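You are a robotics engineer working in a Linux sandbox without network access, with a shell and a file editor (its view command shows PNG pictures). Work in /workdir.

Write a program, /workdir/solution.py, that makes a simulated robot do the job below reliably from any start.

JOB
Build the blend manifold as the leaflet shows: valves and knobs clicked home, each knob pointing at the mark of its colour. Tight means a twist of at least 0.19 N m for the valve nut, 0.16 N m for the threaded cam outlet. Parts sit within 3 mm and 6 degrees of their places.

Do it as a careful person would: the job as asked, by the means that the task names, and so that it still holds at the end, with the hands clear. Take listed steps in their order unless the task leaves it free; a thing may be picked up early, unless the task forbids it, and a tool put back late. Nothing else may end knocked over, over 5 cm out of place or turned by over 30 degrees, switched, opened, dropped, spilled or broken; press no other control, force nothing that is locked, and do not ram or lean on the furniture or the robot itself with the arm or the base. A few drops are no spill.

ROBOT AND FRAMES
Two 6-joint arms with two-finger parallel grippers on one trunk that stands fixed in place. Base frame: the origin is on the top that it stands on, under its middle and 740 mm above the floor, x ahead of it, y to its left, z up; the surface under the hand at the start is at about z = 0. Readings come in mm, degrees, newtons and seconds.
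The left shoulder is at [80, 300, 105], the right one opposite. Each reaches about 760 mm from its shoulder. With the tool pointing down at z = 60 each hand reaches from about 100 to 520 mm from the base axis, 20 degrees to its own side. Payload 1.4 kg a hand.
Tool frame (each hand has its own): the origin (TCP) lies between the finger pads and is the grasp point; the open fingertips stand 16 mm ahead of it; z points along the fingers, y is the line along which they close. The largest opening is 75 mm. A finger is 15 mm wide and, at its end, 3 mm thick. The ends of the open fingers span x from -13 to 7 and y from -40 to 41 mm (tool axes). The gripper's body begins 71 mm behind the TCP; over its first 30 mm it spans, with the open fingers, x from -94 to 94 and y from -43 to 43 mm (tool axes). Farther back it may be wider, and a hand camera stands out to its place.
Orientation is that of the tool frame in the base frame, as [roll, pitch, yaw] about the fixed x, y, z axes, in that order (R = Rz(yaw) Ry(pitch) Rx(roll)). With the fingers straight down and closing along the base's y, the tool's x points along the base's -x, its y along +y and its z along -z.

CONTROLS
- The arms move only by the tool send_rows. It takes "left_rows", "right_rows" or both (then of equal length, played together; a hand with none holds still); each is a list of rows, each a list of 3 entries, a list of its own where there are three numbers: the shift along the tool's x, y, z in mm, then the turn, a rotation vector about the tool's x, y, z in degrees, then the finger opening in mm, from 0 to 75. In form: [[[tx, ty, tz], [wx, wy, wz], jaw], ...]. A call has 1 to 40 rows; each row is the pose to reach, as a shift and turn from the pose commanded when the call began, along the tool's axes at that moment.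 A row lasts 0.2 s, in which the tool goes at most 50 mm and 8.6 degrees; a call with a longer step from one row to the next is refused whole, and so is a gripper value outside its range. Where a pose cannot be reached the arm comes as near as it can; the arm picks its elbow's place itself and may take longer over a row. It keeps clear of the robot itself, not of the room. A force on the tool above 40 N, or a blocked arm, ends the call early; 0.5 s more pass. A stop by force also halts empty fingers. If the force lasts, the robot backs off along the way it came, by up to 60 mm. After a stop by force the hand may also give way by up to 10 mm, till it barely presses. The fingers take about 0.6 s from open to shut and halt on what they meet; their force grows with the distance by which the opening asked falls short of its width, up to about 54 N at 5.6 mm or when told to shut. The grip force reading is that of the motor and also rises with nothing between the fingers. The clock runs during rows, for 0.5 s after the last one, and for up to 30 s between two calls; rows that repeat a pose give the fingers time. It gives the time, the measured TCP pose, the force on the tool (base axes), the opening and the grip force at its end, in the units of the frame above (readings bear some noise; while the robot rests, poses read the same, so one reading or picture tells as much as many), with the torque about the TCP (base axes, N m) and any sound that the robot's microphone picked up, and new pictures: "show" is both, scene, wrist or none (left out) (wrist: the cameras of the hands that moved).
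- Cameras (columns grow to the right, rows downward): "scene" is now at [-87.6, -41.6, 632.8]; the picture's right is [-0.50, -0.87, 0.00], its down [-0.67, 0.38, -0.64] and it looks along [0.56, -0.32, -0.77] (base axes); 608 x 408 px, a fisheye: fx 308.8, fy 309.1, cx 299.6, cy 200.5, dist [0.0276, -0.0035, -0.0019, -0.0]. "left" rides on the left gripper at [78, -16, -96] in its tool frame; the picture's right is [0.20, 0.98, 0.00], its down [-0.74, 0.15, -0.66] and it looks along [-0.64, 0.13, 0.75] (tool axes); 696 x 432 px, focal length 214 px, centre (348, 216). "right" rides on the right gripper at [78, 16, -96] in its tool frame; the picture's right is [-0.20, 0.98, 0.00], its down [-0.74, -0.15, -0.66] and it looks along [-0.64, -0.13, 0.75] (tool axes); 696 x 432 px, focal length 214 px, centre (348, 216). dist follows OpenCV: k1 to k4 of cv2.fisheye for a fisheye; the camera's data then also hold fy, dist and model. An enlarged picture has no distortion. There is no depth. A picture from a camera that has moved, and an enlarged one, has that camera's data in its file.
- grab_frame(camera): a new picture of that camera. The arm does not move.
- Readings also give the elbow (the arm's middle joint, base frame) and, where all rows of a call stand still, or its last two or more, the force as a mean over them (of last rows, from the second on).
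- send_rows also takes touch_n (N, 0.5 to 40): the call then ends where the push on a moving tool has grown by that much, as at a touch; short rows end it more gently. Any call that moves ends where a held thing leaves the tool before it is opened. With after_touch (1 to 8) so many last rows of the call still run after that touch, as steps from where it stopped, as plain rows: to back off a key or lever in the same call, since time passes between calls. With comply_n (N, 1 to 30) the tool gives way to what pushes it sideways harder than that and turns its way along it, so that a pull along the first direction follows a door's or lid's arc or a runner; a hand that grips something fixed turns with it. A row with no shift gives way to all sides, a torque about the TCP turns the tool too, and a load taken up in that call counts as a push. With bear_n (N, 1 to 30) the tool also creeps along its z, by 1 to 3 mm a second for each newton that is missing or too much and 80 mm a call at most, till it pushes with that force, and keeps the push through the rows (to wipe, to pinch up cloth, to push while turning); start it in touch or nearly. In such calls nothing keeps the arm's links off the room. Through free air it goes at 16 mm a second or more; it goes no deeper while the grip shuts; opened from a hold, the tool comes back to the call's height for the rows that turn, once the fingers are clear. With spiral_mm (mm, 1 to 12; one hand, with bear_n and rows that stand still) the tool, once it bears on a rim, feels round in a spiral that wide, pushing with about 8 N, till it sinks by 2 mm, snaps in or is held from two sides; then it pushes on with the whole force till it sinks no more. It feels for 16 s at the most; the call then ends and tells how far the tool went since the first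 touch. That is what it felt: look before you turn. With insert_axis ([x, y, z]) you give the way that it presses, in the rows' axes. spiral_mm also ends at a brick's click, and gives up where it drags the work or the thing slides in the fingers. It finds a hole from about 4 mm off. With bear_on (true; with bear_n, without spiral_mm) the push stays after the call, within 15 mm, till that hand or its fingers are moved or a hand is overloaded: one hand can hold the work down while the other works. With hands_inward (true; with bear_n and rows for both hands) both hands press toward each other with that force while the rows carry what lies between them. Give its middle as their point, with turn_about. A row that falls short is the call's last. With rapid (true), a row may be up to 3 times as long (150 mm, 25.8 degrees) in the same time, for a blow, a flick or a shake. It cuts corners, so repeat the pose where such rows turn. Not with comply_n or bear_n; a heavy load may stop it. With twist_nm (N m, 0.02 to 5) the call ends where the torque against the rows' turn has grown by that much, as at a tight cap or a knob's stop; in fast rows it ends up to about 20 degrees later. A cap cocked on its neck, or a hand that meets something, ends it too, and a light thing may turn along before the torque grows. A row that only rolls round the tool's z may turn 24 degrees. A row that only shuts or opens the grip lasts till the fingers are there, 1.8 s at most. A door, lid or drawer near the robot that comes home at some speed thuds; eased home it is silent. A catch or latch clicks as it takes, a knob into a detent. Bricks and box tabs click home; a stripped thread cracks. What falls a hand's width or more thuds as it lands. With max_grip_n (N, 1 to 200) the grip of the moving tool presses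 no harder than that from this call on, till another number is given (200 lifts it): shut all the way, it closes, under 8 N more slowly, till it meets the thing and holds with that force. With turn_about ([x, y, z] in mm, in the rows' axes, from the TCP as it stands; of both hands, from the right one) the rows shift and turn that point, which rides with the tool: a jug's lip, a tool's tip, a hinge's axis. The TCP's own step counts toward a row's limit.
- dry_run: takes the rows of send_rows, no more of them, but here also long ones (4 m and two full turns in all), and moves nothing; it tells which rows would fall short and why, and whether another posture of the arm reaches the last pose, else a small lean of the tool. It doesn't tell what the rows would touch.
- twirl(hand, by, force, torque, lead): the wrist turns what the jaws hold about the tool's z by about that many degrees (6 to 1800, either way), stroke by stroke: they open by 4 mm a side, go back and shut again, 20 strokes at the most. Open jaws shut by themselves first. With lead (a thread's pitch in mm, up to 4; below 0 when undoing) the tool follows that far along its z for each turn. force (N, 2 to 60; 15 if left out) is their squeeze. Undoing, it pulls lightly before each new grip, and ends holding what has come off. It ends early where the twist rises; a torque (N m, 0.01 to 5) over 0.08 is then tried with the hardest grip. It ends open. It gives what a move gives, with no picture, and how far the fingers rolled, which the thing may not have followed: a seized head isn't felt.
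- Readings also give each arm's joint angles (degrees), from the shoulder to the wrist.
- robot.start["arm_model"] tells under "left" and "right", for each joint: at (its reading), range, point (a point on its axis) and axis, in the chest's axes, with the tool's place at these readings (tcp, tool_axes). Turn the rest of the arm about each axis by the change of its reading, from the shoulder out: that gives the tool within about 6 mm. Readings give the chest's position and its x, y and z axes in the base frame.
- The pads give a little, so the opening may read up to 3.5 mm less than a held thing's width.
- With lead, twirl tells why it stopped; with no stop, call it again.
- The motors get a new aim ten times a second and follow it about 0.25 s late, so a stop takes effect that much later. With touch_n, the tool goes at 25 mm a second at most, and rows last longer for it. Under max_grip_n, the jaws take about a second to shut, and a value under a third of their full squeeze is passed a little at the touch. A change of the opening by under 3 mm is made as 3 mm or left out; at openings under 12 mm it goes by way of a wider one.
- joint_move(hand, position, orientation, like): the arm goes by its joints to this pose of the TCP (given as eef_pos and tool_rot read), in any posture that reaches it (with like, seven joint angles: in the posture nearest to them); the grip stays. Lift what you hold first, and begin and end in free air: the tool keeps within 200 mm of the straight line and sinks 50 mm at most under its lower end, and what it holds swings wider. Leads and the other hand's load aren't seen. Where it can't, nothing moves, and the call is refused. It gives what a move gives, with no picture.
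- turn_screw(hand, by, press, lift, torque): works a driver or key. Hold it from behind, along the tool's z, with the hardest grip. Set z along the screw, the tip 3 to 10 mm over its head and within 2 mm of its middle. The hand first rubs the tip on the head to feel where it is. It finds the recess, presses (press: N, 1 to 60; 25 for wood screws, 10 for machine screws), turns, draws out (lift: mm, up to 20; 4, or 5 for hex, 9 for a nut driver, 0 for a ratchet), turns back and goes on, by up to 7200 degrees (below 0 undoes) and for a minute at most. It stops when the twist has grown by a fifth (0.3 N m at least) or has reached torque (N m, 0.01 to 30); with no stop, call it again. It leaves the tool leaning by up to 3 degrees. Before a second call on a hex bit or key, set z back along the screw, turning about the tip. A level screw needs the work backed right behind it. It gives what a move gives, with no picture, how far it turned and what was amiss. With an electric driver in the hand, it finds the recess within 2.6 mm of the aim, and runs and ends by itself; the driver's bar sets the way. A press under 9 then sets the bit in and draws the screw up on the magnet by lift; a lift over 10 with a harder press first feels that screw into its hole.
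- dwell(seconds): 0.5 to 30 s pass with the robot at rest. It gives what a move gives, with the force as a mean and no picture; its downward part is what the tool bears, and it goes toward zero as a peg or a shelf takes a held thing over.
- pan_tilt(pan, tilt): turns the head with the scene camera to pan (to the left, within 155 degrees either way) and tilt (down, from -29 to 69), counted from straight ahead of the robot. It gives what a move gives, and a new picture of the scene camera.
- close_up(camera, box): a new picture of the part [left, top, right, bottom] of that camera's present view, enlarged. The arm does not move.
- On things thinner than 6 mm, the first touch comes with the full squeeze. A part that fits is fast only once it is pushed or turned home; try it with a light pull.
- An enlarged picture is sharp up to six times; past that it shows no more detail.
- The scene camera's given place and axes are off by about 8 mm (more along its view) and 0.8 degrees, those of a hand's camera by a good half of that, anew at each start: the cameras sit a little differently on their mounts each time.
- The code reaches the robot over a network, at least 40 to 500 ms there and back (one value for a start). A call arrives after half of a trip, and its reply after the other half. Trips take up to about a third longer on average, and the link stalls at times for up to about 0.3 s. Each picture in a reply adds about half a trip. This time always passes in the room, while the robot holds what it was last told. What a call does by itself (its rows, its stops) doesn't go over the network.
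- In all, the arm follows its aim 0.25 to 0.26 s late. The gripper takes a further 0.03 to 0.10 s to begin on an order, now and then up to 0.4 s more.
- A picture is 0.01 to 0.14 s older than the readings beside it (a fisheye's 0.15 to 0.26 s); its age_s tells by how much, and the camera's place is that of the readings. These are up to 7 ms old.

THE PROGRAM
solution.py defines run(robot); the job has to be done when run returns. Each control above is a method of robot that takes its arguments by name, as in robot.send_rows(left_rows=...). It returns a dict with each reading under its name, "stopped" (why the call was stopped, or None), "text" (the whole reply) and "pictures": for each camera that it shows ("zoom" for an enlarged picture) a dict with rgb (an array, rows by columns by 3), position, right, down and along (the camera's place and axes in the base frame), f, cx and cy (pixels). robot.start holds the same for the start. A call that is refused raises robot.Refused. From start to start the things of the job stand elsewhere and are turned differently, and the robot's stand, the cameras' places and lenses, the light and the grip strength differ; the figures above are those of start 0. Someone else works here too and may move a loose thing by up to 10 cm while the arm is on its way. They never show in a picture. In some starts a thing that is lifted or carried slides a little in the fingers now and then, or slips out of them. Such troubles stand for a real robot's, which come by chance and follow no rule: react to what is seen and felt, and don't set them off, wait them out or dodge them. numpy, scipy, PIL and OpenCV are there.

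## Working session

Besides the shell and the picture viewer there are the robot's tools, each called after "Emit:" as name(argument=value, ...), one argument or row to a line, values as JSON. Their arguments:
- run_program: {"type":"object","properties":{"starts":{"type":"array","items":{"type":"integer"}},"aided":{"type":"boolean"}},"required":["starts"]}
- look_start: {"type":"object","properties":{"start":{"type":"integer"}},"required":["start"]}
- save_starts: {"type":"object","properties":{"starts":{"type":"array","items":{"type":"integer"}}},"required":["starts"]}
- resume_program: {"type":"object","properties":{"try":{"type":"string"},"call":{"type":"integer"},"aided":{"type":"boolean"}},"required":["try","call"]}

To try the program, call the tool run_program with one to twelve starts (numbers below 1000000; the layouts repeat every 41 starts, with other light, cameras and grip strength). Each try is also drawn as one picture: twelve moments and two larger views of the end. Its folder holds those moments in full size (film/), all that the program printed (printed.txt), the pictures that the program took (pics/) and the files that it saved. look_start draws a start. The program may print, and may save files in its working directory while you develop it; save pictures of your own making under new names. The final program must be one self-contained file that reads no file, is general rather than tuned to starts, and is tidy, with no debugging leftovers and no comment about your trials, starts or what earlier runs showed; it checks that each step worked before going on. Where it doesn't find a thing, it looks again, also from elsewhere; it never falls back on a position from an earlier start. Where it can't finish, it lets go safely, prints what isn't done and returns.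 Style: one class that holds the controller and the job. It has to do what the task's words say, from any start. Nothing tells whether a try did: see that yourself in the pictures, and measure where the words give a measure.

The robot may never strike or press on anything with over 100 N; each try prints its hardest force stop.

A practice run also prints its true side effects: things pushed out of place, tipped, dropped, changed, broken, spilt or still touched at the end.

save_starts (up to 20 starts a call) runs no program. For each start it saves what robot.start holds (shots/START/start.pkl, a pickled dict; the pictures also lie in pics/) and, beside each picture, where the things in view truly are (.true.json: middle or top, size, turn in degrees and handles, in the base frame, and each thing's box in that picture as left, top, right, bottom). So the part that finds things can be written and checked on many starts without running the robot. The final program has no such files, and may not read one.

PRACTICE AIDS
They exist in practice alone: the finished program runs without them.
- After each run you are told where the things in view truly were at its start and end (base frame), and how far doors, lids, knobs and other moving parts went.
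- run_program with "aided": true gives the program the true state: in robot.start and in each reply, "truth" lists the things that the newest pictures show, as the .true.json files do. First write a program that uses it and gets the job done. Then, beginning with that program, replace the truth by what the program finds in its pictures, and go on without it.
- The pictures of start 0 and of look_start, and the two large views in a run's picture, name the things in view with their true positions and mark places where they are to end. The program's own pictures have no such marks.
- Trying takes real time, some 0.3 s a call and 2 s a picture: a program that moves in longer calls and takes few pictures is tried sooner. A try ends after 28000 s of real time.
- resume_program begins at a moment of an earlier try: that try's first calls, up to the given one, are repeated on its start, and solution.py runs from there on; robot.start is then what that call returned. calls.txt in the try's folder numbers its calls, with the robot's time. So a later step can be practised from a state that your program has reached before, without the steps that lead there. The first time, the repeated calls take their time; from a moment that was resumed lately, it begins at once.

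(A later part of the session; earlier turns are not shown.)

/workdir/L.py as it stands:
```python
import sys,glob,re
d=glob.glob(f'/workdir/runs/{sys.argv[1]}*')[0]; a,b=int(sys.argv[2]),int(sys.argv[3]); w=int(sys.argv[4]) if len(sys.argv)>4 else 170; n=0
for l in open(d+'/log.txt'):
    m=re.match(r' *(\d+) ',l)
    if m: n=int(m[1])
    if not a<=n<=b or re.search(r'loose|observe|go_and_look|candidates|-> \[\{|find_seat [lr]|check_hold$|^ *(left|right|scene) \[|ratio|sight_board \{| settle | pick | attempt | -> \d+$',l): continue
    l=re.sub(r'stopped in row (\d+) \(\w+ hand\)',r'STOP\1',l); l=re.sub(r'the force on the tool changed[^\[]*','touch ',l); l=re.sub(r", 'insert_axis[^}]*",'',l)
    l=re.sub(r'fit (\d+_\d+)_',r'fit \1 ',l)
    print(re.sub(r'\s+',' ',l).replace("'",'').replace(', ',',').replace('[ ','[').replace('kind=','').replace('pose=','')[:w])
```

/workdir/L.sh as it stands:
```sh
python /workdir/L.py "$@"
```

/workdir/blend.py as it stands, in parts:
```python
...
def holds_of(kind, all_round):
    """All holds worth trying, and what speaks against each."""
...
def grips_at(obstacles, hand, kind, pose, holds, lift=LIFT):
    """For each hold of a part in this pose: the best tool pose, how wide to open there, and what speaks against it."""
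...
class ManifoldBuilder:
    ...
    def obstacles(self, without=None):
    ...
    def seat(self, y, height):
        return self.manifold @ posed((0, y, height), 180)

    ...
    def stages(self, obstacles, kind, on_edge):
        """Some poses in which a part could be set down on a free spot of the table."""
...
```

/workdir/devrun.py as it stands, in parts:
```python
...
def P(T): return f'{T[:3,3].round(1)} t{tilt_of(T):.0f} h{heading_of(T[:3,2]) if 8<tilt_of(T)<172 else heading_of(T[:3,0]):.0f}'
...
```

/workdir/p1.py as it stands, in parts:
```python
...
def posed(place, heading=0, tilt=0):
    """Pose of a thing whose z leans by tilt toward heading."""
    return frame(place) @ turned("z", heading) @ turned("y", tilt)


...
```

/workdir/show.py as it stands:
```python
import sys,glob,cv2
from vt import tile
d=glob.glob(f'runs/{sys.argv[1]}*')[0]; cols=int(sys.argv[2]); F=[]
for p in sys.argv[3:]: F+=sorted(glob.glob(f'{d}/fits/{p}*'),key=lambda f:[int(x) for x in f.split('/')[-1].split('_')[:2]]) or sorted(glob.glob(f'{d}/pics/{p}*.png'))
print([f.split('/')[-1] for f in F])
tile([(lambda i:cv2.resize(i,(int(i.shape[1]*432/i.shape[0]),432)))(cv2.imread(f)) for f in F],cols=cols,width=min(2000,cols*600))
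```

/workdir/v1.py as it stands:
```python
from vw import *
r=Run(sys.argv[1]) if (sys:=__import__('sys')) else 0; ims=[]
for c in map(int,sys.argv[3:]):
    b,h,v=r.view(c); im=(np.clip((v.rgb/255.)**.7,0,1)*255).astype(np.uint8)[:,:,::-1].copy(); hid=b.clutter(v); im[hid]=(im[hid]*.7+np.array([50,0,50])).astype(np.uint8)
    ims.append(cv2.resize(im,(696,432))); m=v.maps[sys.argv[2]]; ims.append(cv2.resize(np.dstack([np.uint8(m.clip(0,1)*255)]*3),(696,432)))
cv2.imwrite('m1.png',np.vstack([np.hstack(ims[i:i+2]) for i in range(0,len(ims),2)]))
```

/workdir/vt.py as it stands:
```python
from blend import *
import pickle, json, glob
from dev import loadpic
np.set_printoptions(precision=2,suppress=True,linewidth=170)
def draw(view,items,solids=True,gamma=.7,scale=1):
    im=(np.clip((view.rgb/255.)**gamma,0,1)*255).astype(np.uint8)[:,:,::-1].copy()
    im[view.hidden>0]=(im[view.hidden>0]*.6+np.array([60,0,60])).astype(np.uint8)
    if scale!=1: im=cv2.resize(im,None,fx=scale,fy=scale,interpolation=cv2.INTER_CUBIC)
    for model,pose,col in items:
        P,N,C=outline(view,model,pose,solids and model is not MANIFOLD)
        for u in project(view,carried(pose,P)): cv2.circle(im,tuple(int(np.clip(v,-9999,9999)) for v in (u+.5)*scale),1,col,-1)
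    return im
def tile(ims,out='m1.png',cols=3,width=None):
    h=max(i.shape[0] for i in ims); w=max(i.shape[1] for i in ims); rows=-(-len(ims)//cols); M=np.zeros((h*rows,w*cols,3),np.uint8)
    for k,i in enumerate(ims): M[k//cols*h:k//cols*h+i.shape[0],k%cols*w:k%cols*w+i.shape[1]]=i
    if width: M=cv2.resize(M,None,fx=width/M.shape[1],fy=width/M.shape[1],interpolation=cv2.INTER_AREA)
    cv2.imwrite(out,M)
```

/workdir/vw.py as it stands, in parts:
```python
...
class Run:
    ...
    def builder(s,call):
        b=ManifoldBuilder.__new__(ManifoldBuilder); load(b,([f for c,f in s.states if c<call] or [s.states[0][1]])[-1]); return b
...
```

View /workdir/m1.png

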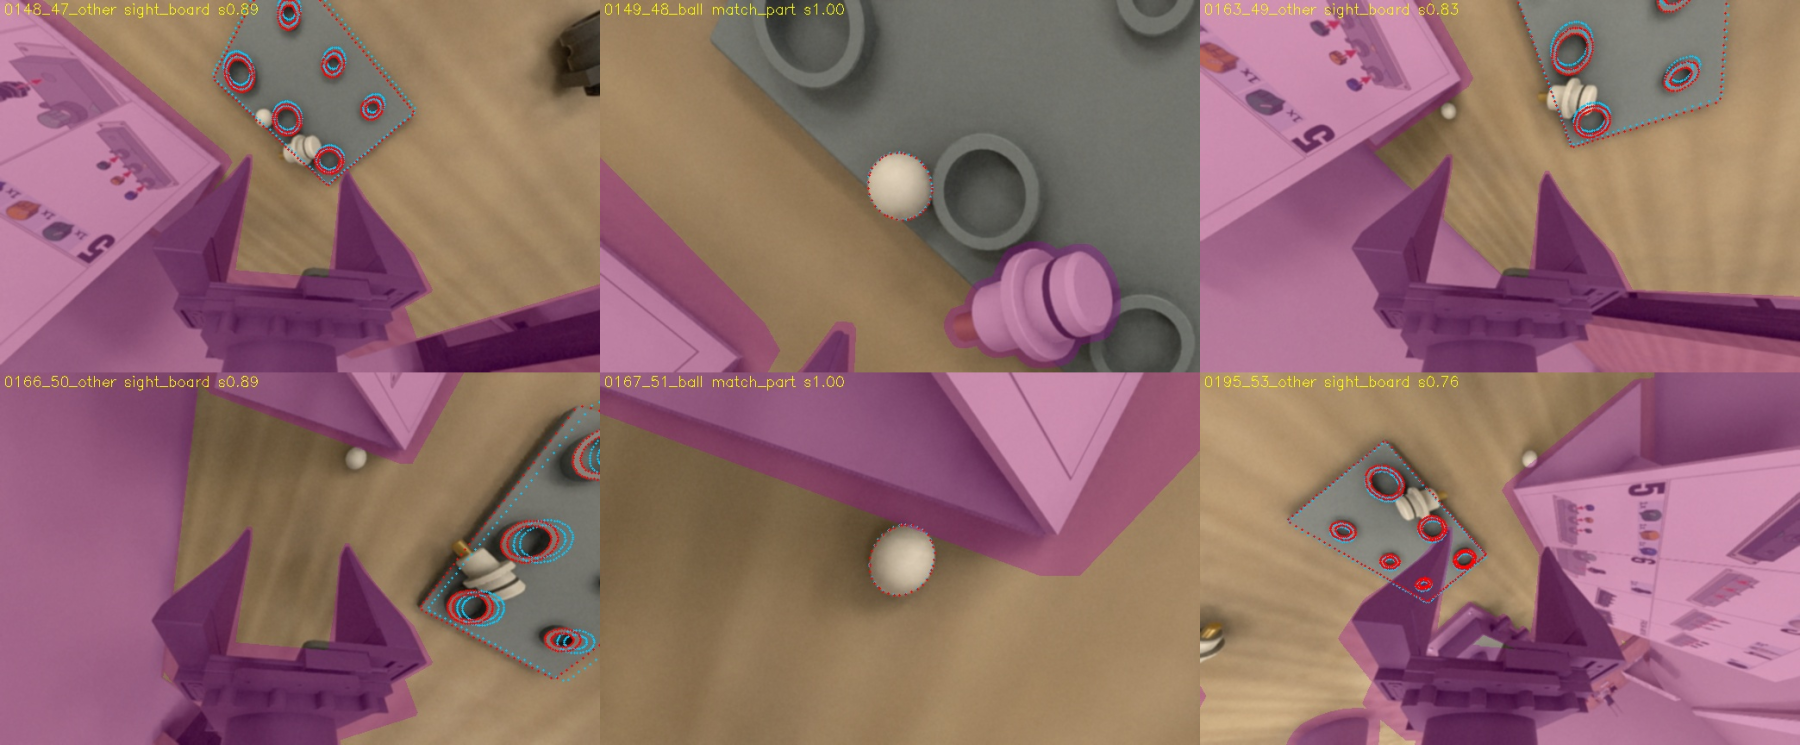

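```bash
cd /workdir && cat > t41.py <<'EOF'
from vw import *
import sys
r=Run('040_start4'); b=r.builder(143); b.setbacks=0
print('man',P(b.manifold),'leaf',P(b.leaflet),'board',P(b.board))
for p in b.loose: print(p.kind,P(p.pose))
ball=[p for p in b.loose if p.kind=='ball'][0]
for place in ((428.2,135,17.1),(543.5,132.2,8.2)):
    ball.pose=posed(place); ob=b.obstacles(ball); holds,dr=holds_of('ball',False)
    print(place,[grips_at(ob,h,'ball',ball.pose,holds).costs for h in b.hands])
print([grips_at(ob,h,'ball',b.seat(-37.5,69.5),holds,33.5).costs for h in b.hands])
for s in b.stages(ob,'ball',False): print(P(s),[grips_at(ob,h,'ball',s,holds).costs for h in b.hands])
print(b.table.points[:,:2])
EOF
python t41.py
```

```text
man [ 296.4 -156.5    0. ] t0 h-1 leaf [492.1 -92.6   0. ] t0 h-5 board [388.1 156.4   0. ] t0 h-5
valve [201.8 224.9  14. ] t90 h2
outlet [253.  295.   13.7] t95 h-106
valve [218.3  41.7  13.8] t91 h-2
blue [ 189.1 -534.5    9.8] t0 h139
nut [ 547.1 -395.7    8.9] t0 h0
nut [ 502.7 -519.7    8.9] t0 h0
green [ 410.7 -462.9    9.4] t0 h-39
nut [ 362.  -346.4    9. ] t0 h0
yellow [ 466.7 -364.1    9.4] t0 h-132
valve [431.9 186.1  18.7] t113 h-25
valve [195.8  43.4  15.9] t66 h-162
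ball [427.3 139.6  15.6] t0 h0
outlet [ 301.3 -199.    57.3] t96 h-101
(428.2, 135, 17.1) [array([1.5, 0.5, 0.5]), array([5.5, 4.6, 2. ])]
(543.5, 132.2, 8.2) [array([inf, inf, inf]), array([inf, inf, inf])]
[array([inf, inf, inf]), array([inf, inf, inf])]
[ 120. -100.    8.] t0 h0 [array([0., 0., 0.]), array([0., 0., 0.])]
[350. 380.   8.] t0 h0 [array([0., 0., 0.]), array([inf, inf, inf])]
[ 210. -680.    8.] t0 h0 [array([inf, inf, inf]), array([0., 0., 0.])]
[110. 110.   8.] t0 h0 [array([0., 0., 0.]), array([0., 0., 0.])]
[470. 330.   8.] t0 h0 [array([0., 0., 0.]), array([inf, inf, inf])]
[ 280. -440.    8.] t0 h0 [array([inf, inf, inf]), array([0., 0., 0.])]
[120. -20.   8.] t0 h0 [array([0., 0., 0.]), array([0., 0., 0.])]
[[ 726.  536.]
 [ 280.  540.]
 [-110.  226.]
 [-120. -596.]
 [-106. -652.]
 [ 112. -842.]
 [ 400. -852.]
 [ 714. -848.]
 [ 722. -382.]]
```

```bash
cd /workdir && sh L.sh 040_start9 200 368 150 | grep -v "match_part\|sight_board" | cut -c1-140 | head -130
```

```text
 200 . l 8 [412.5 28.4 130.1] t23 r-15 F [-3.3,2.3,-1.5] Tz -0.01 w 35.4 
 201 fit 0201_62 man find_seat s0.93 n 211 [347.3 -154.4 0.1] t0 h-0 d [-0.1 -0.6 0.1] [0. 0.3 0.1] 
 202 fit 0202_63 other examine s0.99 n 87 [0.2 112.8 70. ] t0 h177 d [0.2 0.3 -0. ] [0.1 -0.3 -2.5] 
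 202 fit 0202_64 other examine s0.09 n 8 [-0.3 113. 79. ] t2 h179 d [-0.3 0.5 -2.5] [1.4 0.7 -0.9] 
 202 -> {valve [348. -41. 70.] t0 h177} 
 202 === STEP 4 (valve,37.5) t 407.2 real 288 
 202 bring valve 37.50 None 
 202 plan {valve [212. 177.4 13.7] t90 h-104} 37.50 
 202 -> {hand=right hold=[-3.5 0. 15.2] t140 h-0 stage=None cost=5.61} 
 202 inspect {valve [212. 177.4 13.7] t90 h-104} right 
 203 . l 8 [248.2 162.1 206.6] t16 r3 F [2.5,-0.8,1.7] Tz -0.03 w 35.4 
 204 . l 23 [-83.5 487.2 204.1] t15 r3 F [1.0,-1.3,-1.8] Tz 0.01 w 35.4 
 205 . l 9 [-286.7 581.2 183.7] t20 r3 F [3.1,-3.1,-1.5] Tz -0.03 w 35.4 
 206 . r 20 [215.5 -483.9 205.5] t15 r-4 F [0.9,-1.1,1.9] Tz -0.04 w 34.0 
 207 . r 23 [245.5 138. 102.9] t16 r53 F [-1.5,-4.6,-1.3] Tz -0.02 w 34.0 
 209 -> {valve [213.1 177.3 13.4] t91 h-106} 
 209 plan {valve [213.1 177.3 13.4] t91 h-106} 37.50 
 209 -> {hand=right hold=[-4.2 0. 14.6] t130 h-0 stage=None cost=5.47} 
 209 grip {valve [213.1 177.3 13.4] t91 h-106} right [-4.2 0. 14.6] t130 h-0 
 210 . r 12 [210.5 166.9 55. ] t41 r-5 F [1.5,2.5,0.6] Tz -0.03 w 34.0 
 211 fit 0211_70 valve grip s0.00 n 0 [207. 194.5 24.9] t91 h-106 d [0. 0. 0.] [0. -0. 0.] 
 211 SETBACK the valve is no longer where it was 
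 211 Setback: the valve is no longer where it was. 
 211 recover 
 212 . r 3 [210.5 166.9 55. ] t41 r-5 F [1.2,3.2,0.3] Tz 0.02 w 34.0 
 213 . r 4 [211.7 168. 89.5] t42 r-5 F [0.8,2.1,-1.0] Tz 0.02 w 34.0 
 213 examine valve 37.50 
 214 . r 11 [309. -95.5 108.1] t13 r1 F [3.1,2.2,0.8] Tz 0.05 w 34.0 
 215 fit 0215_71 man find_seat s0.96 n 210 [347.2 -153.2 -0. ] t0 h-0 d [-0.2 0.6 -0. ] [0.1 0.2 0. ] 
 216 bring valve 37.50 None 
 217 . r 5 [236.5 -147.7 204.3] t16 r-3 F [0.0,-0.8,-1.5] Tz -0.03 w 34.0 
 218 . r 23 [-44.8 -509.9 199.3] t15 r-5 F [-1.3,-0.7,1.3] Tz -0.02 w 34.0 
 219 . r 10 [-272.2 -587.8 174.3] t19 r-4 F [3.9,3.2,-2.0] Tz -0.02 w 34.0 
 233 plan {valve [236.3 80.3 15.8] t68 h-22} 37.50 
 233 -> {hand=right hold=[-3.5 0. 15.2] t140 h-0 stage=None cost=4.61} 
 233 inspect {valve [236.3 80.3 15.8] t68 h-22} right 
 234 . r 20 [214.5 -482.6 203.5] t15 r-4 F [-0.8,0.1,0.6] Tz -0.03 w 34.0 
 235 . r 25 [216.5 111.6 93.6] t16 r-10 F [-1.6,-2.8,-1.0] Tz 0.01 w 34.0 
 237 -> {valve [234.8 83.1 14.8] t74 h-21} 
 237 plan {valve [234.8 83.1 14.8] t74 h-21} 37.50 
 237 -> {hand=right hold=[-4.2 0. 14.6] t130 h-0 stage=None cost=5.47} 
 237 grip {valve [234.8 83.1 14.8] t74 h-21} right [-4.2 0. 14.6] t130 h-0 
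 238 . r 13 [242.1 79.5 61.4] t23 r-102 F [0.7,1.7,0.3] Tz -0.01 w 34.0 
 239 fit 0239_77 valve grip s0.63 n 44 [234.2 83. 15.2] t74 h-21 d [-0.6 -0.1 0.4] [0.2 -0.1 -0.1] 
 240 . r 3 [242.6 78.3 43.9] t23 r-102 F [0.7,1.4,0.7] Tz -0.04 w 34.0 
 241 . r 2 [242.6 78.3 43.9] t23 r-103 F [-1.1,-2.7,0.8] Tz -0.02 w 34.0 
 242 . r 10 {touch_n: 7} [243. 80. 27.8] t24 r-102 F [-0.7,0.2,1.2] Tz 0.01 w 34.0 
 243 . r 3 {max_grip_n: 200} [242.4 80.4 28.3] t24 r-102 F [-1.2,-3.2,0.5] Tz 0.01 w 26.4 
 243 SETBACK the fingers did not shut on the valve 
 243 Setback: the fingers did not shut on the valve. 
 243 recover 
 244 . r 3 [242.2 80. 27.8] t24 r-102 F [0.2,-0.1,1.3] Tz 0.02 w 36.4 
 245 . r 4 [242.5 81.5 59.8] t24 r-103 F [0.4,-0.6,-1.8] Tz -0.02 w 36.4 
 245 examine valve 37.50 
 246 . r 17 [394.1 -144.4 114.2] t16 r-57 F [3.1,1.4,0.0] Tz 0.01 w 36.4 
 247 fit 0247_78 man find_seat s0.63 n 154 [347.6 -153.4 -0.1] t0 h-0 d [0.2 0.5 -0.1] [0.2 0.3 0.1] 
 248 bring valve 37.50 None 
 248 plan {valve [234.8 83.1 14.8] t74 h-21} 37.50 
 248 -> {hand=right hold=[-4.2 0. 14.6] t130 h-0 stage=None cost=6.14} 
 248 inspect {valve [234.8 83.1 14.8] t74 h-21} right 
 249 . r 18 [211.2 136.8 97.4] t9 r-111 F [-1.4,-2.6,-1.3] Tz 0.03 w 36.4 
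 251 -> {valve [236.3 84.8 16.7] t71 h-18} 
 251 plan {valve [236.3 84.8 16.7] t71 h-18} 37.50 
 251 -> {hand=right hold=[-3.5 0. 15.2] t140 h-0 stage=None cost=5.98} 
 251 grip {valve [236.3 84.8 16.7] t71 h-18} right [-3.5 0. 15.2] t140 h-0 
 252 . r 6 [247.9 83.8 63.6] t31 r-110 F [-1.7,-3.2,-0.6] Tz 0.05 w 36.4 
 253 fit 0253_83 valve grip s0.53 n 36 [235.5 85. 16.9] t71 h-19 d [-0.9 0.1 0.2] [0.5 0. -0.2] 
 254 . r 3 [245.4 81.1 43.1] t31 r-110 F [1.6,2.4,0.2] Tz 0.03 w 36.4 
 255 . r 10 {touch_n: 7} [245.3 80.6 29.2] t31 r-110 F [0.3,1.1,0.3] Tz 0.01 w 36.4 
 256 . r 3 {max_grip_n: 200} [245.4 81.3 28.5] t31 r-110 F [-0.9,-1.0,1.3] Tz 0.02 w 16.3 
 256 -> 35.40 
 257 . r 4 [243.9 81.1 61.3] t31 r-110 F [1.3,1.1,-1.4] Tz 0.02 w 16.3 
 258 fit 0258_84 valve check_hold s0.32 n 11 [-8.2 -0. -14.5] t0 h-180 d [-0.6 -0. -0. ] [-0. -0.3 0. ] 
 258 insert 37.50 
 259 . r 12 [340. -111.3 130.8] t39 r-95 F [-0.8,-0.4,1.1] Tz -0.05 w 16.3 
 259 lower_onto_seat 37.50 1.80 
 260 fit 0260_85 valve check_hold s0.74 n 25 [-8. 0.3 -14. ] t2 h-180 d [-0.4 0.3 0.5] [-0. -1.6 0. ] 
 261 fit 0261_86 man find_seat s0.87 n 130 [347.5 -154.2 -0.1] t0 h-0 d [0.1 -0.4 -0.1] [0.1 0.2 -0.1] 
 262 . r 4 [342.6 -113.5 107.7] t38 r-96 F [-0.8,0.0,0.1] Tz -0.05 w 16.3 
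 263 . r 2 [341.5 -113.4 105.1] t38 r-96 F [0.0,-0.4,0.5] Tz 0.03 w 16.3 
 264 . r 8 {touch_n: 7} [341.8 -113.2 93.5] t39 r-96 F [0.5,0.9,1.8] Tz -0.02 w 16.3 
 264 -> True 
 264 let_go right 35.40 
 265 . r 3 [341.5 -113.2 92.9] t39 r-96 F [0.3,-0.1,1.0] Tz 0.01 w 35.2 
 266 . r 4 [341.4 -113.9 125. ] t39 r-96 F [0.3,-0.5,-0.5] Tz 0.0 w 35.2 
 266 examine valve 37.50 
 267 . r 7 [281.9 -162.5 88.6] t14 r-84 F [0.3,1.0,-0.4] Tz 0.02 w 35.2 
 268 fit 0268_87 man find_seat s0.93 n 152 [347.3 -154.7 -0.2] t0 h-0 d [-0.1 -0.9 -0.2] [0.1 0.4 -0.2] 
 269 fit 0269_88 other examine s0.30 n 26 [0.5 37.4 73.9] t1 h179 d [0.5 -0.1 3.9] [-0.3 -0.5 -1.2] 
 269 fit 0269_89 other examine s0.97 n 83 [0.6 36.6 80.3] t2 h180 d [0.6 -0.9 -1.2] [-2.1 -1.2 -0.4] 
 269 fit 0269_90 other examine s0.12 n 11 [0.6 36.5 86.5] t2 h180 d [0.6 -1. -1. ] [-2.1 -1.2 -0.3] 
 269 -> {valve [348.1 -117.2 80.3] t2 h179} 
 269 press_from_above {valve [348.1 -117.2 80.3] t2 h179} 37.50 
 269 plan {valve [348.1 -117.2 80.3] t2 h179} 37.50 
 269 -> {hand=right hold=[0.7 0. 15.1] t170 h-180 stage=None cost=0.57} 
 269 grip {valve [348.1 -117.2 80.3] t2 h179} right [0.7 0. 15.1] t170 h-180 
 270 . r 25 [345.3 -120. 129.5] t8 r41 F [2.0,1.5,0.8] Tz -0.01 w 35.2 
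 271 fit 0271_91 valve grip s1.00 n 79 [347.9 -116.6 81.5] t1 h180 d [-1.5 1.2 1.1] [1.4 0.4 0.2] 
 272 . r 3 [345. -117.9 113.2] t9 r42 F [1.6,0.3,0.7] Tz 0.01 w 35.2 
 273 . r 10 {touch_n: 7} [344.6 -116.8 97.6] t9 r42 F [-1.1,-1.5,-0.2] Tz 0.03 w 35.2 
 274 . r 3 {max_grip_n: 200} [344.8 -116.9 97. ] t9 r42 F [-1.0,-0.6,1.0] Tz 0.01 w 16.5 
 274 -> 35.40 
 275 . r 2 [344.1 -115.1 97.6] t10 r43 F [-2.1,-2.2,0.3] Tz 0.04 w 16.5 
 275 press right {} 
 276 . r 21 {touch_n: 18} [343.6 -115.1 86.4] t11 r43 F [-3.1,-1.8,0.3] Tz 0.01 w 16.3 STOP15: touch [heard: snap] 
 276 let_go right 35.40 
 277 . r 3 [343.4 -115.1 85.9] t10 r43 F [-1.6,-1.8,-0.5] Tz 0.05 w 35.4 
 278 . r 4 [343.1 -114.1 120.4] t10 r43 F [-2.4,-1.7,-2.3] Tz 0.01 w 35.4 
 278 examine valve 37.50 
 279 . r 9 [296.1 -156.7 159.2] t26 r39 F [-0.2,-0.2,1.0] Tz -0.03 w 35.4 
 280 fit 0280_92 man find_seat s0.97 n 212 [347.3 -154. -0.3] t0 h-0 d [-0. -0.2 -0.3] [0.1 0.3 0.1] 
 281 fit 0281_93 other examine s0.99 n 85 [-0.5 37.2 70.2] t1 h180 d [-0.5 -0.3 0.2] [-0.8 0.5 -0.3] 
 281 -> {valve [347. -116.6 70.2] t1 h179} 
 281 === STEP 5 (valve,-37.5) t 570.1 real 429 
 281 bring valve -37.50 None 
 281 plan {valve [322.5 38.5 14.6] t90 h-164} -37.50 
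 281 -> {hand=right hold=[-4.2 0. 16.6] t130 h-0 stage=None cost=8.62} 
 281 inspect {valve [322.5 38.5 14.6] t90 h-164} right 
 282 . r 10 [366.5 52.7 110.7] t24 r71 F [-2.6,-2.4,-0.7] Tz 0.01 w 35.4 
 284 -> {valve [324. 39. 14.2] t90 h-164} 
 284 plan {valve [324. 39. 14.2] t90 h-164} -37.50 
 284 -> {hand=right hold=[-4.2 0. 16.6] t130 h-0 stage=None cost=8.62} 
 284 grip {valve [324. 39. 14.2] t90 h-164} right [-4.2 0. 16.6] t130 h-0 
 285 . r 10 [306.6 47. 57.8] t42 r34 F [0.0,1.1,0.6] Tz 0.01 w 35.4 
 286 fit 0286_99 valve grip s0.76 n 44 [323.3 38. 15.3] t90 h-164 d [-1. 0.3 0.9] [0.5 -0.2 0. ] 
 287 . r 3 [307.9 40.8 40.2] t42 r34 F [-0.9,-0.9,0.5] Tz -0.02 w 35.4 
 288 . r 10 {touch_n: 7} [308.5 38.1 25.1] t42 r33 F [-1.8,0.8,1.2] Tz -0.01 w 35.4 
 289 . r 3 {max_grip_n: 200} [308.8 38. 24.7] t42 r33 F [-1.2,-2.4,0.1] Tz 0.04 w 16.5 
 289 -> 35.40 
 290 . r 4 [306.3 46.4 55.9] t42 r34 F [0.3,-0.3,0.0] Tz 0.01 w 16.5 
```

```bash
cd /workdir && sh L.sh 040_start9 290 368 150 | grep -v "match_part\|sight_board" | cut -c1-140 | head -60; python show.py 040_start9 3 0291 0293 0294 0304 0305; echo; sh L.sh 040_start15 313 360 150 | grep -v "match_part\|sight_board" | cut -c1-120 | head -50
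```

```text
 290 . r 4 [306.3 46.4 55.9] t42 r34 F [0.3,-0.3,0.0] Tz 0.01 w 16.5 
 291 fit 0291_100 valve check_hold s0.41 n 12 [-10.6 -0.2 -14. ] t0 h180 d [-0.1 -0.2 0.4] [0. -0.3 -0. ] 
 291 insert -37.50 
 292 . r 24 [337.4 -185.3 130.4] t49 r-101 F [0.1,-0.1,0.5] Tz -0.02 w 16.3 
 292 lower_onto_seat -37.50 1.80 
 293 fit 0293_101 valve check_hold s0.70 n 21 [-10.3 0. -14.2] t0 h180 d [0.1 0.2 -0.2] [0. 0.2 -0. ] 
 294 fit 0294_102 man find_seat s0.94 n 92 [348.6 -155.4 -0.7] t0 h-0 d [1.3 -1.6 -0.7] [0. 0. -0.2] 
 295 . r 4 [340.1 -188.2 104.7] t49 r-103 F [-0.4,0.4,0.8] Tz 0.02 w 16.3 
 296 . r 2 [340. -186.9 104.7] t49 r-103 F [-0.3,-1.9,-0.5] Tz 0.02 w 16.3 
 297 . r 2 [339.9 -187.8 104.2] t49 r-103 F [0.3,1.0,-0.5] Tz -0.02 w 16.3 
 298 . r 8 {touch_n: 7} [339.5 -187.9 97.9] t51 r-102 F [-1.7,0.0,-0.1] Tz -0.06 w 16.3 STOP8: touch 
 299 . r 4 {touch_n: 12} [340. -188.4 97.2] t51 r-102 F [-5.5,4.1,6.9] Tz 0.0 w 16.3 
 300 . r 2 [340. -188.4 97.6] t51 r-102 F [-3.9,3.8,3.4] Tz 0.0 w 16.3 
 300 -> True 
 300 let_go right 35.40 
 301 . r 3 [339.5 -188.7 95.2] t50 r-102 F [-0.2,1.8,0.8] Tz 0.03 w 35.4 
 302 . r 4 [339.2 -189.4 128.5] t50 r-102 F [-0.3,0.8,-1.9] Tz -0.02 w 35.4 
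 302 examine valve -37.50 
 303 . r 20 [270.7 -183.6 147.6] t30 r-55 F [0.8,0.2,1.0] Tz 0.01 w 35.4 
 304 fit 0304_103 man find_seat s0.88 n 176 [346.9 -153.5 -0.3] t0 h-0 d [-0.5 0.3 -0.3] [0.1 0.3 0. ] 
 305 SETBACK the valve does not sit right 
 305 Setback: the valve does not sit right. 
 305 recover 
 306 . r 3 [270.7 -183.6 147.6] t30 r-55 F [1.1,0.3,1.1] Tz 0.0 w 35.4 
 307 . r 4 [274.5 -184.3 181. ] t30 r-56 F [-1.1,-0.4,-2.2] Tz -0.02 w 35.4 
 307 examine valve -37.50 
 308 . r 4 [241.1 -169.6 130.7] t11 r-39 F [0.8,-1.3,1.4] Tz 0.02 w 35.4 
 309 fit 0309_104 man find_seat s0.92 n 146 [347.7 -152.7 0.2] t0 h-0 d [0.3 1.1 0.2] [0.1 0.2 0.2] 
 310 bring valve -37.50 None 
 311 . r 6 [243.3 -152.6 204.8] t16 r-5 F [-0.6,0.0,0.2] Tz 0.02 w 35.4 
 312 . r 23 [-45.8 -509.3 201.1] t15 r-4 F [-0.1,0.5,-1.3] Tz -0.02 w 35.4 
 313 . r 10 [-272.7 -586.2 178.1] t19 r-4 F [2.8,2.5,-2.0] Tz -0.02 w 35.4 
 328 . r 20 [212.2 -484.9 201.3] t15 r-4 F [-0.8,0.8,0.1] Tz -0.02 w 35.4 
 329 . r 14 [444.1 -156.6 128.5] t28 r73 F [-2.3,-0.5,-1.0] Tz 0.0 w 35.4 
 330 plan {valve [528.4 -96.1 11.7] t111 h67} -37.50 
 330 -> {hand=left hold=[-7.1 0. 15.1] t120 h-0 stage=None cost=inf} 
 330 inspect {valve [528.4 -96.1 11.7] t111 h67} right 
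 331 . r 4 [451.7 -157.9 119.6] t18 r84 F [-3.8,-1.1,-1.6] Tz 0.05 w 35.4 
 333 -> {valve [526.9 -95.2 11.5] t111 h66} 
 333 plan {valve [526.9 -95.2 11.5] t111 h66} -37.50 
 333 -> {hand=left hold=[-7.1 0. 15.1] t120 h-0 stage=None cost=inf} 
 333 shove {valve [526.9 -95.2 11.5] t111 h66} 
 333 SETBACK there is no way to take the valve to its seat 
 333 Setback: there is no way to take the valve to its seat. 
 333 recover 
 334 . r 3 [452.2 -157.1 120. ] t18 r84 F [-2.4,-0.3,-0.8] Tz 0.03 w 35.4 
 335 . r 5 [451.6 -158.3 153.9] t18 r84 F [-2.8,0.0,-1.5] Tz -0.03 w 35.4 
 335 examine valve -37.50 
 336 . r 7 [417. -146.7 113.7] t20 r86 F [2.0,1.7,0.7] Tz 0.02 w 35.4 
 337 fit 0337_109 man find_seat s0.89 n 115 [348.1 -153.6 -0.5] t0 h-0 d [0.8 0.3 -0.5] [0.3 -0. 0.1] 
 338 bring valve -37.50 None 
 338 plan {valve [526.9 -95.2 11.5] t111 h66} -37.50 
 338 -> {hand=left hold=[-7.1 0. 15.1] t120 h-0 stage=None cost=inf} 
 338 inspect {valve [526.9 -95.2 11.5] t111 h66} right 
 339 . r 5 [509.1 -126.3 132. ] t26 r76 F [-3.5,-1.1,-1.7] Tz -0.02 w 35.4 
 341 -> {valve [528.1 -95.7 11.1] t110 h67} 
 341 plan {valve [528.1 -95.7 11.1] t110 h67} -37.50 
 341 -> {hand=left hold=[-7.1 0. 15.1] t120 h-0 stage=None cost=inf} 
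 341 shove {valve [528.1 -95.7 11.1] t110 h67} 
 341 SETBACK there is no way to take the valve to its seat 
['0291_100_valve.jpg', '0293_101_valve.jpg', '0294_102_man.jpg', '0304_103_man.jpg']

 313 fit 0313_105 other examine s0.96 n 85 [-0.4 37.5 70.1] t1 h-178 d [-0.4 0. 0.1] [0.5 0.6 1.5] 
 313 -> {valve [402.1 -119.6 70.1] t1 h-134} 
 313 === STEP 5 (valve,-37.5) t 602.0 real 531 
 313 bring valve -37.50 None 
 313 plan {valve [375.5 129.4 11.7] t112 h-16} -37.50 
 313 -> {hand=left hold=[-7.1 0. 15.1] t120 h-0 stage=None cost=inf} 
 313 inspect {valve [375.5 129.4 11.7] t112 h-16} left 
 314 . r 7 [292.8 -276.5 205.8] t15 r-2 F [1.0,-0.9,0.0] Tz 0.01 w 36.0 
 315 . r 28 [-279.8 -588.5 184.8] t20 r-2 F [3.0,2.1,-2.4] Tz -0.01 w 36.0 
 316 . l 21 [198.7 477.3 202.4] t16 r3 F [0.0,0.5,-0.7] Tz -0.06 w 35.8 
 317 . l 13 [330.5 166.4 88.9] t17 r54 F [-2.3,0.8,-0.8] Tz -0.04 w 35.8 
 319 -> {valve [374.8 130.5 12.5] t111 h-17} 
 319 plan {valve [374.8 130.5 12.5] t111 h-17} -37.50 
 319 -> {hand=left hold=[-7.1 0. 15.1] t120 h-0 stage=None cost=inf} 
 319 shove {valve [374.8 130.5 12.5] t111 h-17} 
 320 . l 13 [331.9 142.8 53. ] t35 r18 F [1.9,-2.2,0.1] Tz 0.03 w 0.0 
 321 . l 19 {touch_n: 7} [332.2 142.1 17.7] t36 r18 F [0.4,-0.1,0.6] Tz -0.03 w 0.0 
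 322 . l 20 {touch_n: 12} [385.1 126.2 17.8] t36 r16 F [-1.8,1.1,0.1] Tz 0.02 w 0.0 
 323 . l 2 [378.7 128.4 18.3] t36 r16 F [1.2,0.0,-0.6] Tz 0.03 w 0.0 
 324 . l 4 [379.6 127.6 52.3] t36 r16 F [0.4,0.5,-1.6] Tz -0.01 w 0.0 
 324 plan {valve [417.8 117.2 12.5] t111 h-17} -37.50 
 324 -> {hand=left hold=[-7.1 0. 15.1] t120 h-0 stage=None cost=inf} 
 324 inspect {valve [417.8 117.2 12.5] t111 h-17} left 
 325 . l 20 [352.1 124.9 131.2] t14 r-94 F [0.3,0.1,1.4] Tz 0.02 w 0.0 
 327 -> {valve [422.6 128.5 12. ] t111 h-7} 
 327 plan {valve [422.6 128.5 12. ] t111 h-7} -37.50 
 327 -> {hand=left hold=[-7.1 0. 15.1] t120 h-0 stage=None cost=inf} 
 327 shove {valve [422.6 128.5 12. ] t111 h-7} 
 327 SETBACK there is no way to take the valve to its seat 
 327 Setback: there is no way to take the valve to its seat. 
 327 recover 
 328 . l 3 [352.1 124.4 130.8] t14 r-94 F [-1.7,0.8,-0.6] Tz -0.02 w 10.0 
 329 . l 4 [347.2 128.6 163.3] t14 r-94 F [0.0,0.1,-2.6] Tz 0.01 w 10.0 
 329 examine valve -37.50 
 330 . l 15 [232.5 153.8 206.8] t16 r3 F [-0.3,0.9,-1.9] Tz -0.03 w 10.0 
 331 . l 23 [-84.8 489.2 202.4] t14 r3 F [0.8,-1.4,-1.8] Tz -0.01 w 10.0 
 332 . l 9 [-290.7 582.1 179.4] t20 r3 F [2.8,-3.9,-2.9] Tz -0.05 w 10.0 
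 333 . r 21 [211.4 -481. 201.4] t15 r-1 F [0.6,-1.2,1.4] Tz -0.02 w 36.0 
 334 . r 12 [453.8 -254. 104.3] t25 r8 F [-3.5,-0.1,-0.7] Tz -0.03 w 36.0 
 335 fit 0335_114 man find_seat s0.97 n 93 [430.1 -146. 0.2] t0 h45 d [1.2 -0. 0.2] [0.1 0.2 -0.1] 
 336 bring valve -37.50 None 
 337 . r 7 [294.5 -297.9 204.9] t15 r-2 F [2.0,0.3,0.1] Tz 0.02 w 36.0 
 338 . r 27 [-277. -588.1 182.6] t20 r-2 F [-1.2,-1.4,0.9] Tz 0.0 w 36.0 
 352 plan {valve [422.5 127.4 11.5] t111 h-7} -37.50 
 352 -> {hand=left hold=[-7.1 0. 15.1] t120 h-0 stage=None cost=inf} 
 352 inspect {valve [422.5 127.4 11.5] t111 h-7} left 
 353 . l 20 [198.1 478.5 204.6] t16 r3 F [1.0,1.1,1.1] Tz -0.04 w 10.0 
 354 . l 22 [352.9 223.8 119.2] t10 r-77 F [1.5,-1.5,0.1] Tz -0.01 w 10.0 
 355 . l 6 [334.6 128.5 92.6] t14 r-96 F [-1.7,2.9,-1.9] Tz 0.02 w 10.0 
 357 -> {valve [422.3 127.4 11.8] t111 h-7} 
```

View /workdir/m1.png

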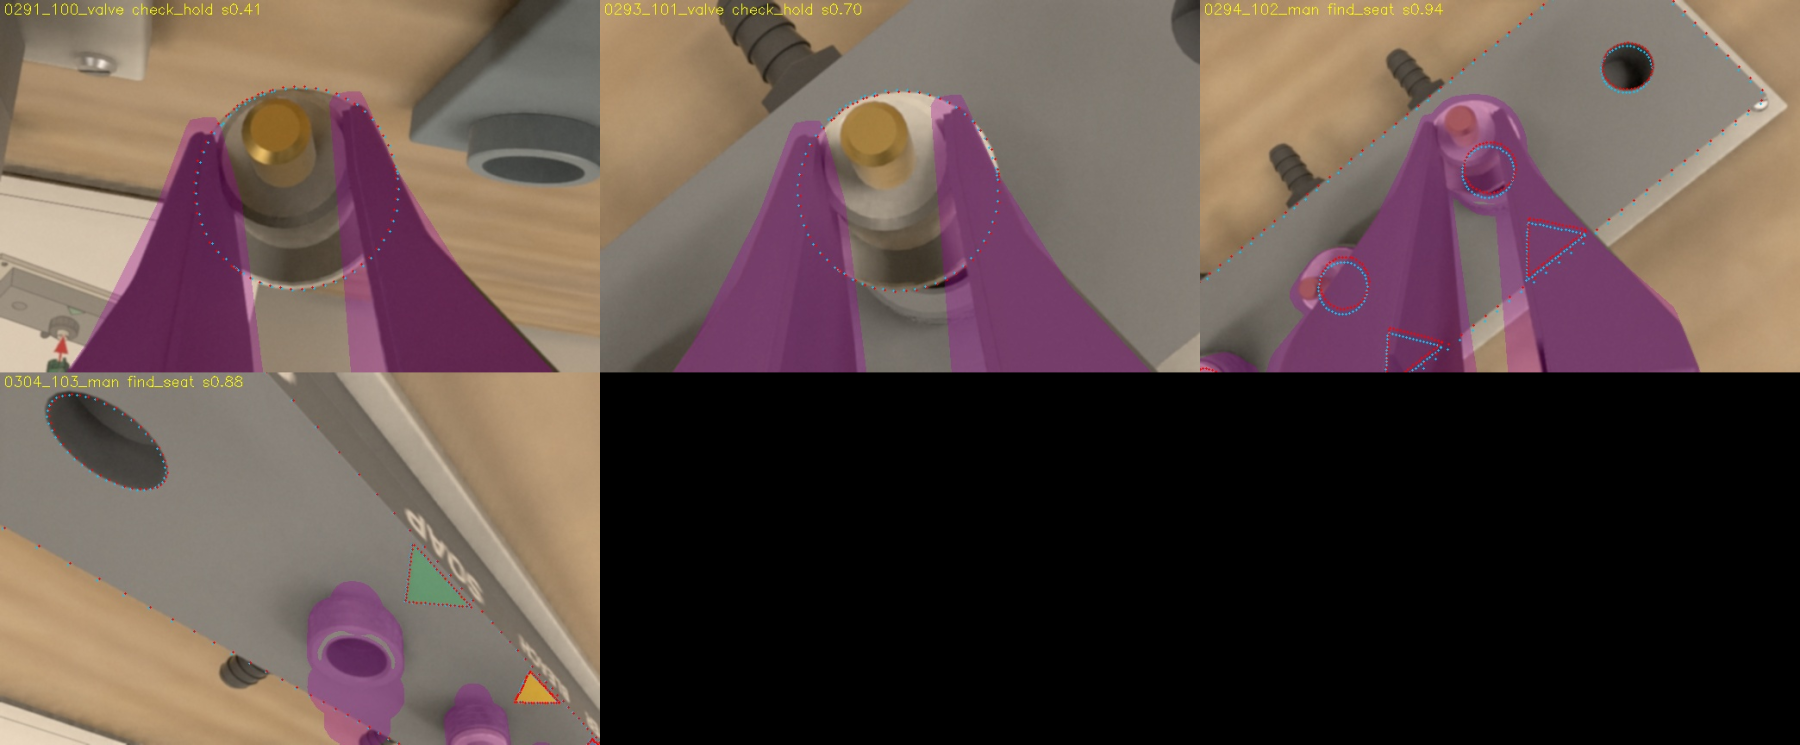

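```bash
cd /workdir && sh L.sh 040_start1 376 443 130 | grep -v "sight_board" | cut -c1-110 | head -40; grep -n "loose" runs/040_start1/log.txt | sed -n '1,200p' | awk 'NR==7||NR==12' | cut -c1-400; cat t13.py | head -30
```

```text
 376 fit 0376_117 other examine s0.98 n 63 [-0.1 37.1 70. ] t0 h179 d [-0.1 -0.4 -0. ] [-0.3 -0. -0.5] 
 376 fit 0376_118 other examine s0.07 n 4 [0.2 37.6 81.2] t1 h180 d [0.2 0.1 -0.3] [0.2 -0.6 -0.3] 
 376 -> {valve [358.2 -207.9 70. ] t0 h-180} 
 376 === STEP 5 (valve,-37.5) t 822.0 real 690 
 376 bring valve -37.50 None 
 377 . r 7 [261.3 -193.2 204.9] t15 r-7 F [-1.3,-0.4,-1.9] Tz 0.0 w 35.3 
 378 . r 23 [-104. -469.7 203.5] t15 r-7 F [1.2,2.2,-2.2] Tz 0.01 w 35.3 
 379 . r 8 [-288.5 -582. 183. ] t20 r-7 F [-1.9,-1.2,1.5] Tz 0.01 w 35.3 
 394 . r 19 [206.4 -481.7 203.7] t15 r-6 F [0.9,-0.9,1.5] Tz -0.03 w 35.3 
 395 . r 28 [470.4 -139.2 148.6] t26 r-74 F [-3.2,-1.2,-0.6] Tz -0.05 w 35.3 
 397 . r 7 [467.1 -328.3 130.3] t24 r-75 F [2.3,0.7,1.2] Tz 0.01 w 35.3 
 399 . r 6 [391.5 -301.5 214.2] t28 r-106 F [0.8,-0.4,0.8] Tz -0.04 w 35.3 
 401 . r 5 [343.4 -161.7 177.5] t33 r-86 F [-0.1,-0.7,0.0] Tz 0.0 w 35.3 
 403 . r 15 [154.5 -475.2 146.3] t14 r-69 F [0.0,0.8,-1.0] Tz 0.02 w 35.3 
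 405 . r 5 [230.1 -370.5 132.6] t13 r-50 F [-0.1,-0.2,1.3] Tz 0.06 w 35.3 
 407 . r 9 [287.9 -305.3 203.9] t15 r-7 F [-1.1,-0.3,-2.3] Tz 0.02 w 35.3 
 408 . r 27 [-285.8 -585.3 186.3] t20 r-7 F [4.8,2.6,-2.7] Tz -0.04 w 35.3 
 409 . l 20 [212.6 475.8 202. ] t15 r3 F [-0.4,-1.2,-1.7] Tz 0.0 w 35.3 
 410 . l 9 [164.8 463.2 133.6] t19 r28 F [0.6,-2.2,-1.3] Tz 0.0 w 35.3 
 412 . l 5 [226.8 416.6 113.1] t32 r34 F [-1.0,-1.3,-0.5] Tz -0.03 w 35.3 
 414 . l 19 [214. -47.6 129.2] t29 r83 F [-1.9,-0.7,1.3] Tz 0.05 w 35.3 
 416 . l 13 [210.8 119.3 203.5] t16 r4 F [0.5,-1.0,0.5] Tz 0.01 w 35.3 
 417 . l 23 [-17.6 516.6 201.5] t15 r4 F [1.8,-1.5,-1.7] Tz -0.02 w 35.3 
 418 . l 11 [-272.6 584.7 180.7] t19 r3 F [-0.8,-0.3,1.1] Tz -0.03 w 35.3 
 419 . r 19 [206.1 -479.8 203.7] t15 r-6 F [1.8,-1.5,0.9] Tz 0.0 w 35.3 
 420 . r 22 [318.2 -224.3 213.7] t15 r-91 F [0.0,-0.8,-0.6] Tz -0.01 w 35.3 
 421 . r 8 [465.1 -136.7 161.5] t19 r-98 F [-1.1,-0.4,0.4] Tz 0.02 w 35.3 
 423 . r 9 [448. -405.3 131.7] t22 r-79 F [2.0,0.2,0.4] Tz 0.02 w 35.3 
 425 . r 9 [266.5 -618.9 127.4] t5 r-86 F [-1.6,3.1,-0.9] Tz -0.02 w 35.3 
 427 . r 28 [221. 157.4 148.1] t27 r-108 F [-0.8,-2.5,-0.7] Tz 0.01 w 35.3 
 429 . r 15 [97.3 -69.1 203.7] t15 r-7 F [0.4,1.2,0.7] Tz 0.02 w 35.3 
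 430 . r 23 [87.2 -530.8 203.3] t15 r-7 F [0.3,1.2,-0.8] Tz -0.02 w 35.3 
 431 . r 15 [-286.8 -587.4 184.7] t21 r-7 F [2.7,3.1,-2.2] Tz 0.03 w 35.3 
 432 . l 20 [211.2 476.4 201.3] t15 r3 F [0.7,1.6,1.4] Tz -0.02 w 35.3 
 433 . l 11 [360.4 229.1 112.2] t29 r83 F [-0.2,-0.2,1.1] Tz 0.01 w 35.3 
 435 . l 8 [449.3 437.1 137.8] t17 r84 F [-1.4,-1.1,-0.4] Tz 0.0 w 35.3 
 437 . l 13 [190.6 730.9 112.2] t19 r102 F [-0.6,-2.4,-0.7] Tz -0.01 w 35.3 
 439 . l 15 [87.5 533.8 200.4] t15 r4 F [0.8,0.3,0.8] Tz 0.03 w 35.3 
 440 . l 16 [-276. 582.7 177.8] t19 r3 F [3.9,-2.7,-1.3] Tz -0.02 w 35.3 
 441 . r 19 [204.7 -480.9 205. ] t15 r-6 F [1.8,-0.8,0.9] Tz 0.03 w 35.3 
182:  94       loose valve[427 92 14] valve[418 154 16] ball[470 123  8] outlet[239 143 14] ball[ 258 -107  8] nut[ 175 -721  9] nut[ 465 -736  9] blue[ 491 -641  9] yellow[ 378 -579  9] green[ 201 -598  10] valve[487 -46 11] ball[ 487 -209  8] nut[ 466 -542  9]
343: 155           loose nut[ 175 -721  9] nut[ 465 -736  9] blue[ 491 -641  9] yellow[ 378 -579  9] green[ 201 -598  10] valve[487 -46 11] nut[ 466 -542  9] outlet[ 371 -282  59] ball[ 487 -207  8] valve[422 94 14] valve[413 156 16] outlet[234 144 14]
import json,glob,numpy as np,cv2,pickle
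from vt import *
def truth(n):
    T={}
    for f in sorted(glob.glob(f'shots/{n}/pics/*.true.json')):
        for t in json.load(open(f))['things']: T[(t['name'],tuple(t['centre']))]=t
    return list(T.values())
if __name__=='__main__':
  ims=[]
  for n in range(30):
    im=np.full((300,440,3),255,np.uint8); P=lambda x,y:(int(150-y*.36),int(290-x*.36))
    for h in HANDS: cv2.circle(im,P(*SHOULDER[h][:2]),18,(150,150,150),-1); cv2.circle(im,P(*SHOULDER[h][:2]),int(470*.36),(220,220,220),1)
    for t in truth(n):
        c=t['centre']; nm=t['name']
        col={'check ball':(255,0,255),'metering valve':(0,0,255),'valve nut':(0,0,0),'blue knob':(255,0,0),'yellow knob':(0,200,255),'green knob':(0,200,0),'threaded cam outlet':(128,0,128)}.get(nm)
        if col: cv2.circle(im,P(*c[:2]),int(t['size'][0]*.18),col,-1)
        else:
            pts=carried(frame(c,(0,0,t['yaw'])),[(a*t['size'][0]/2,b*t['size'][1]/2,0) for a,b in((1,1),(1,-1),(-1,-1),(-1,1))])
            cv2.polylines(im,[np.array([P(*p[:2]) for p in pts])],True,(100,100,100))
    cv2.putText(im,str(n),(5,20),0,.7,(0,0,0),2); cv2.rectangle(im,(0,0),(439,299),(0,0,0)); ims.append(im)
  tile(ims,cols=5,width=2000)
```

```bash
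cd /workdir && python v1.py 040_start1 white 396 398 422 && cp m1.png m2.png && python t13.py
```

```text
Traceback (most recent call last):
  File "/workdir/t13.py", line 12, in <module>
    for h in HANDS: cv2.circle(im,P(*SHOULDER[h][:2]),18,(150,150,150),-1); cv2.circle(im,P(*SHOULDER[h][:2]),int(470*.36),(220,220,220),1)
             ^^^^^
NameError: name 'HANDS' is not defined
```

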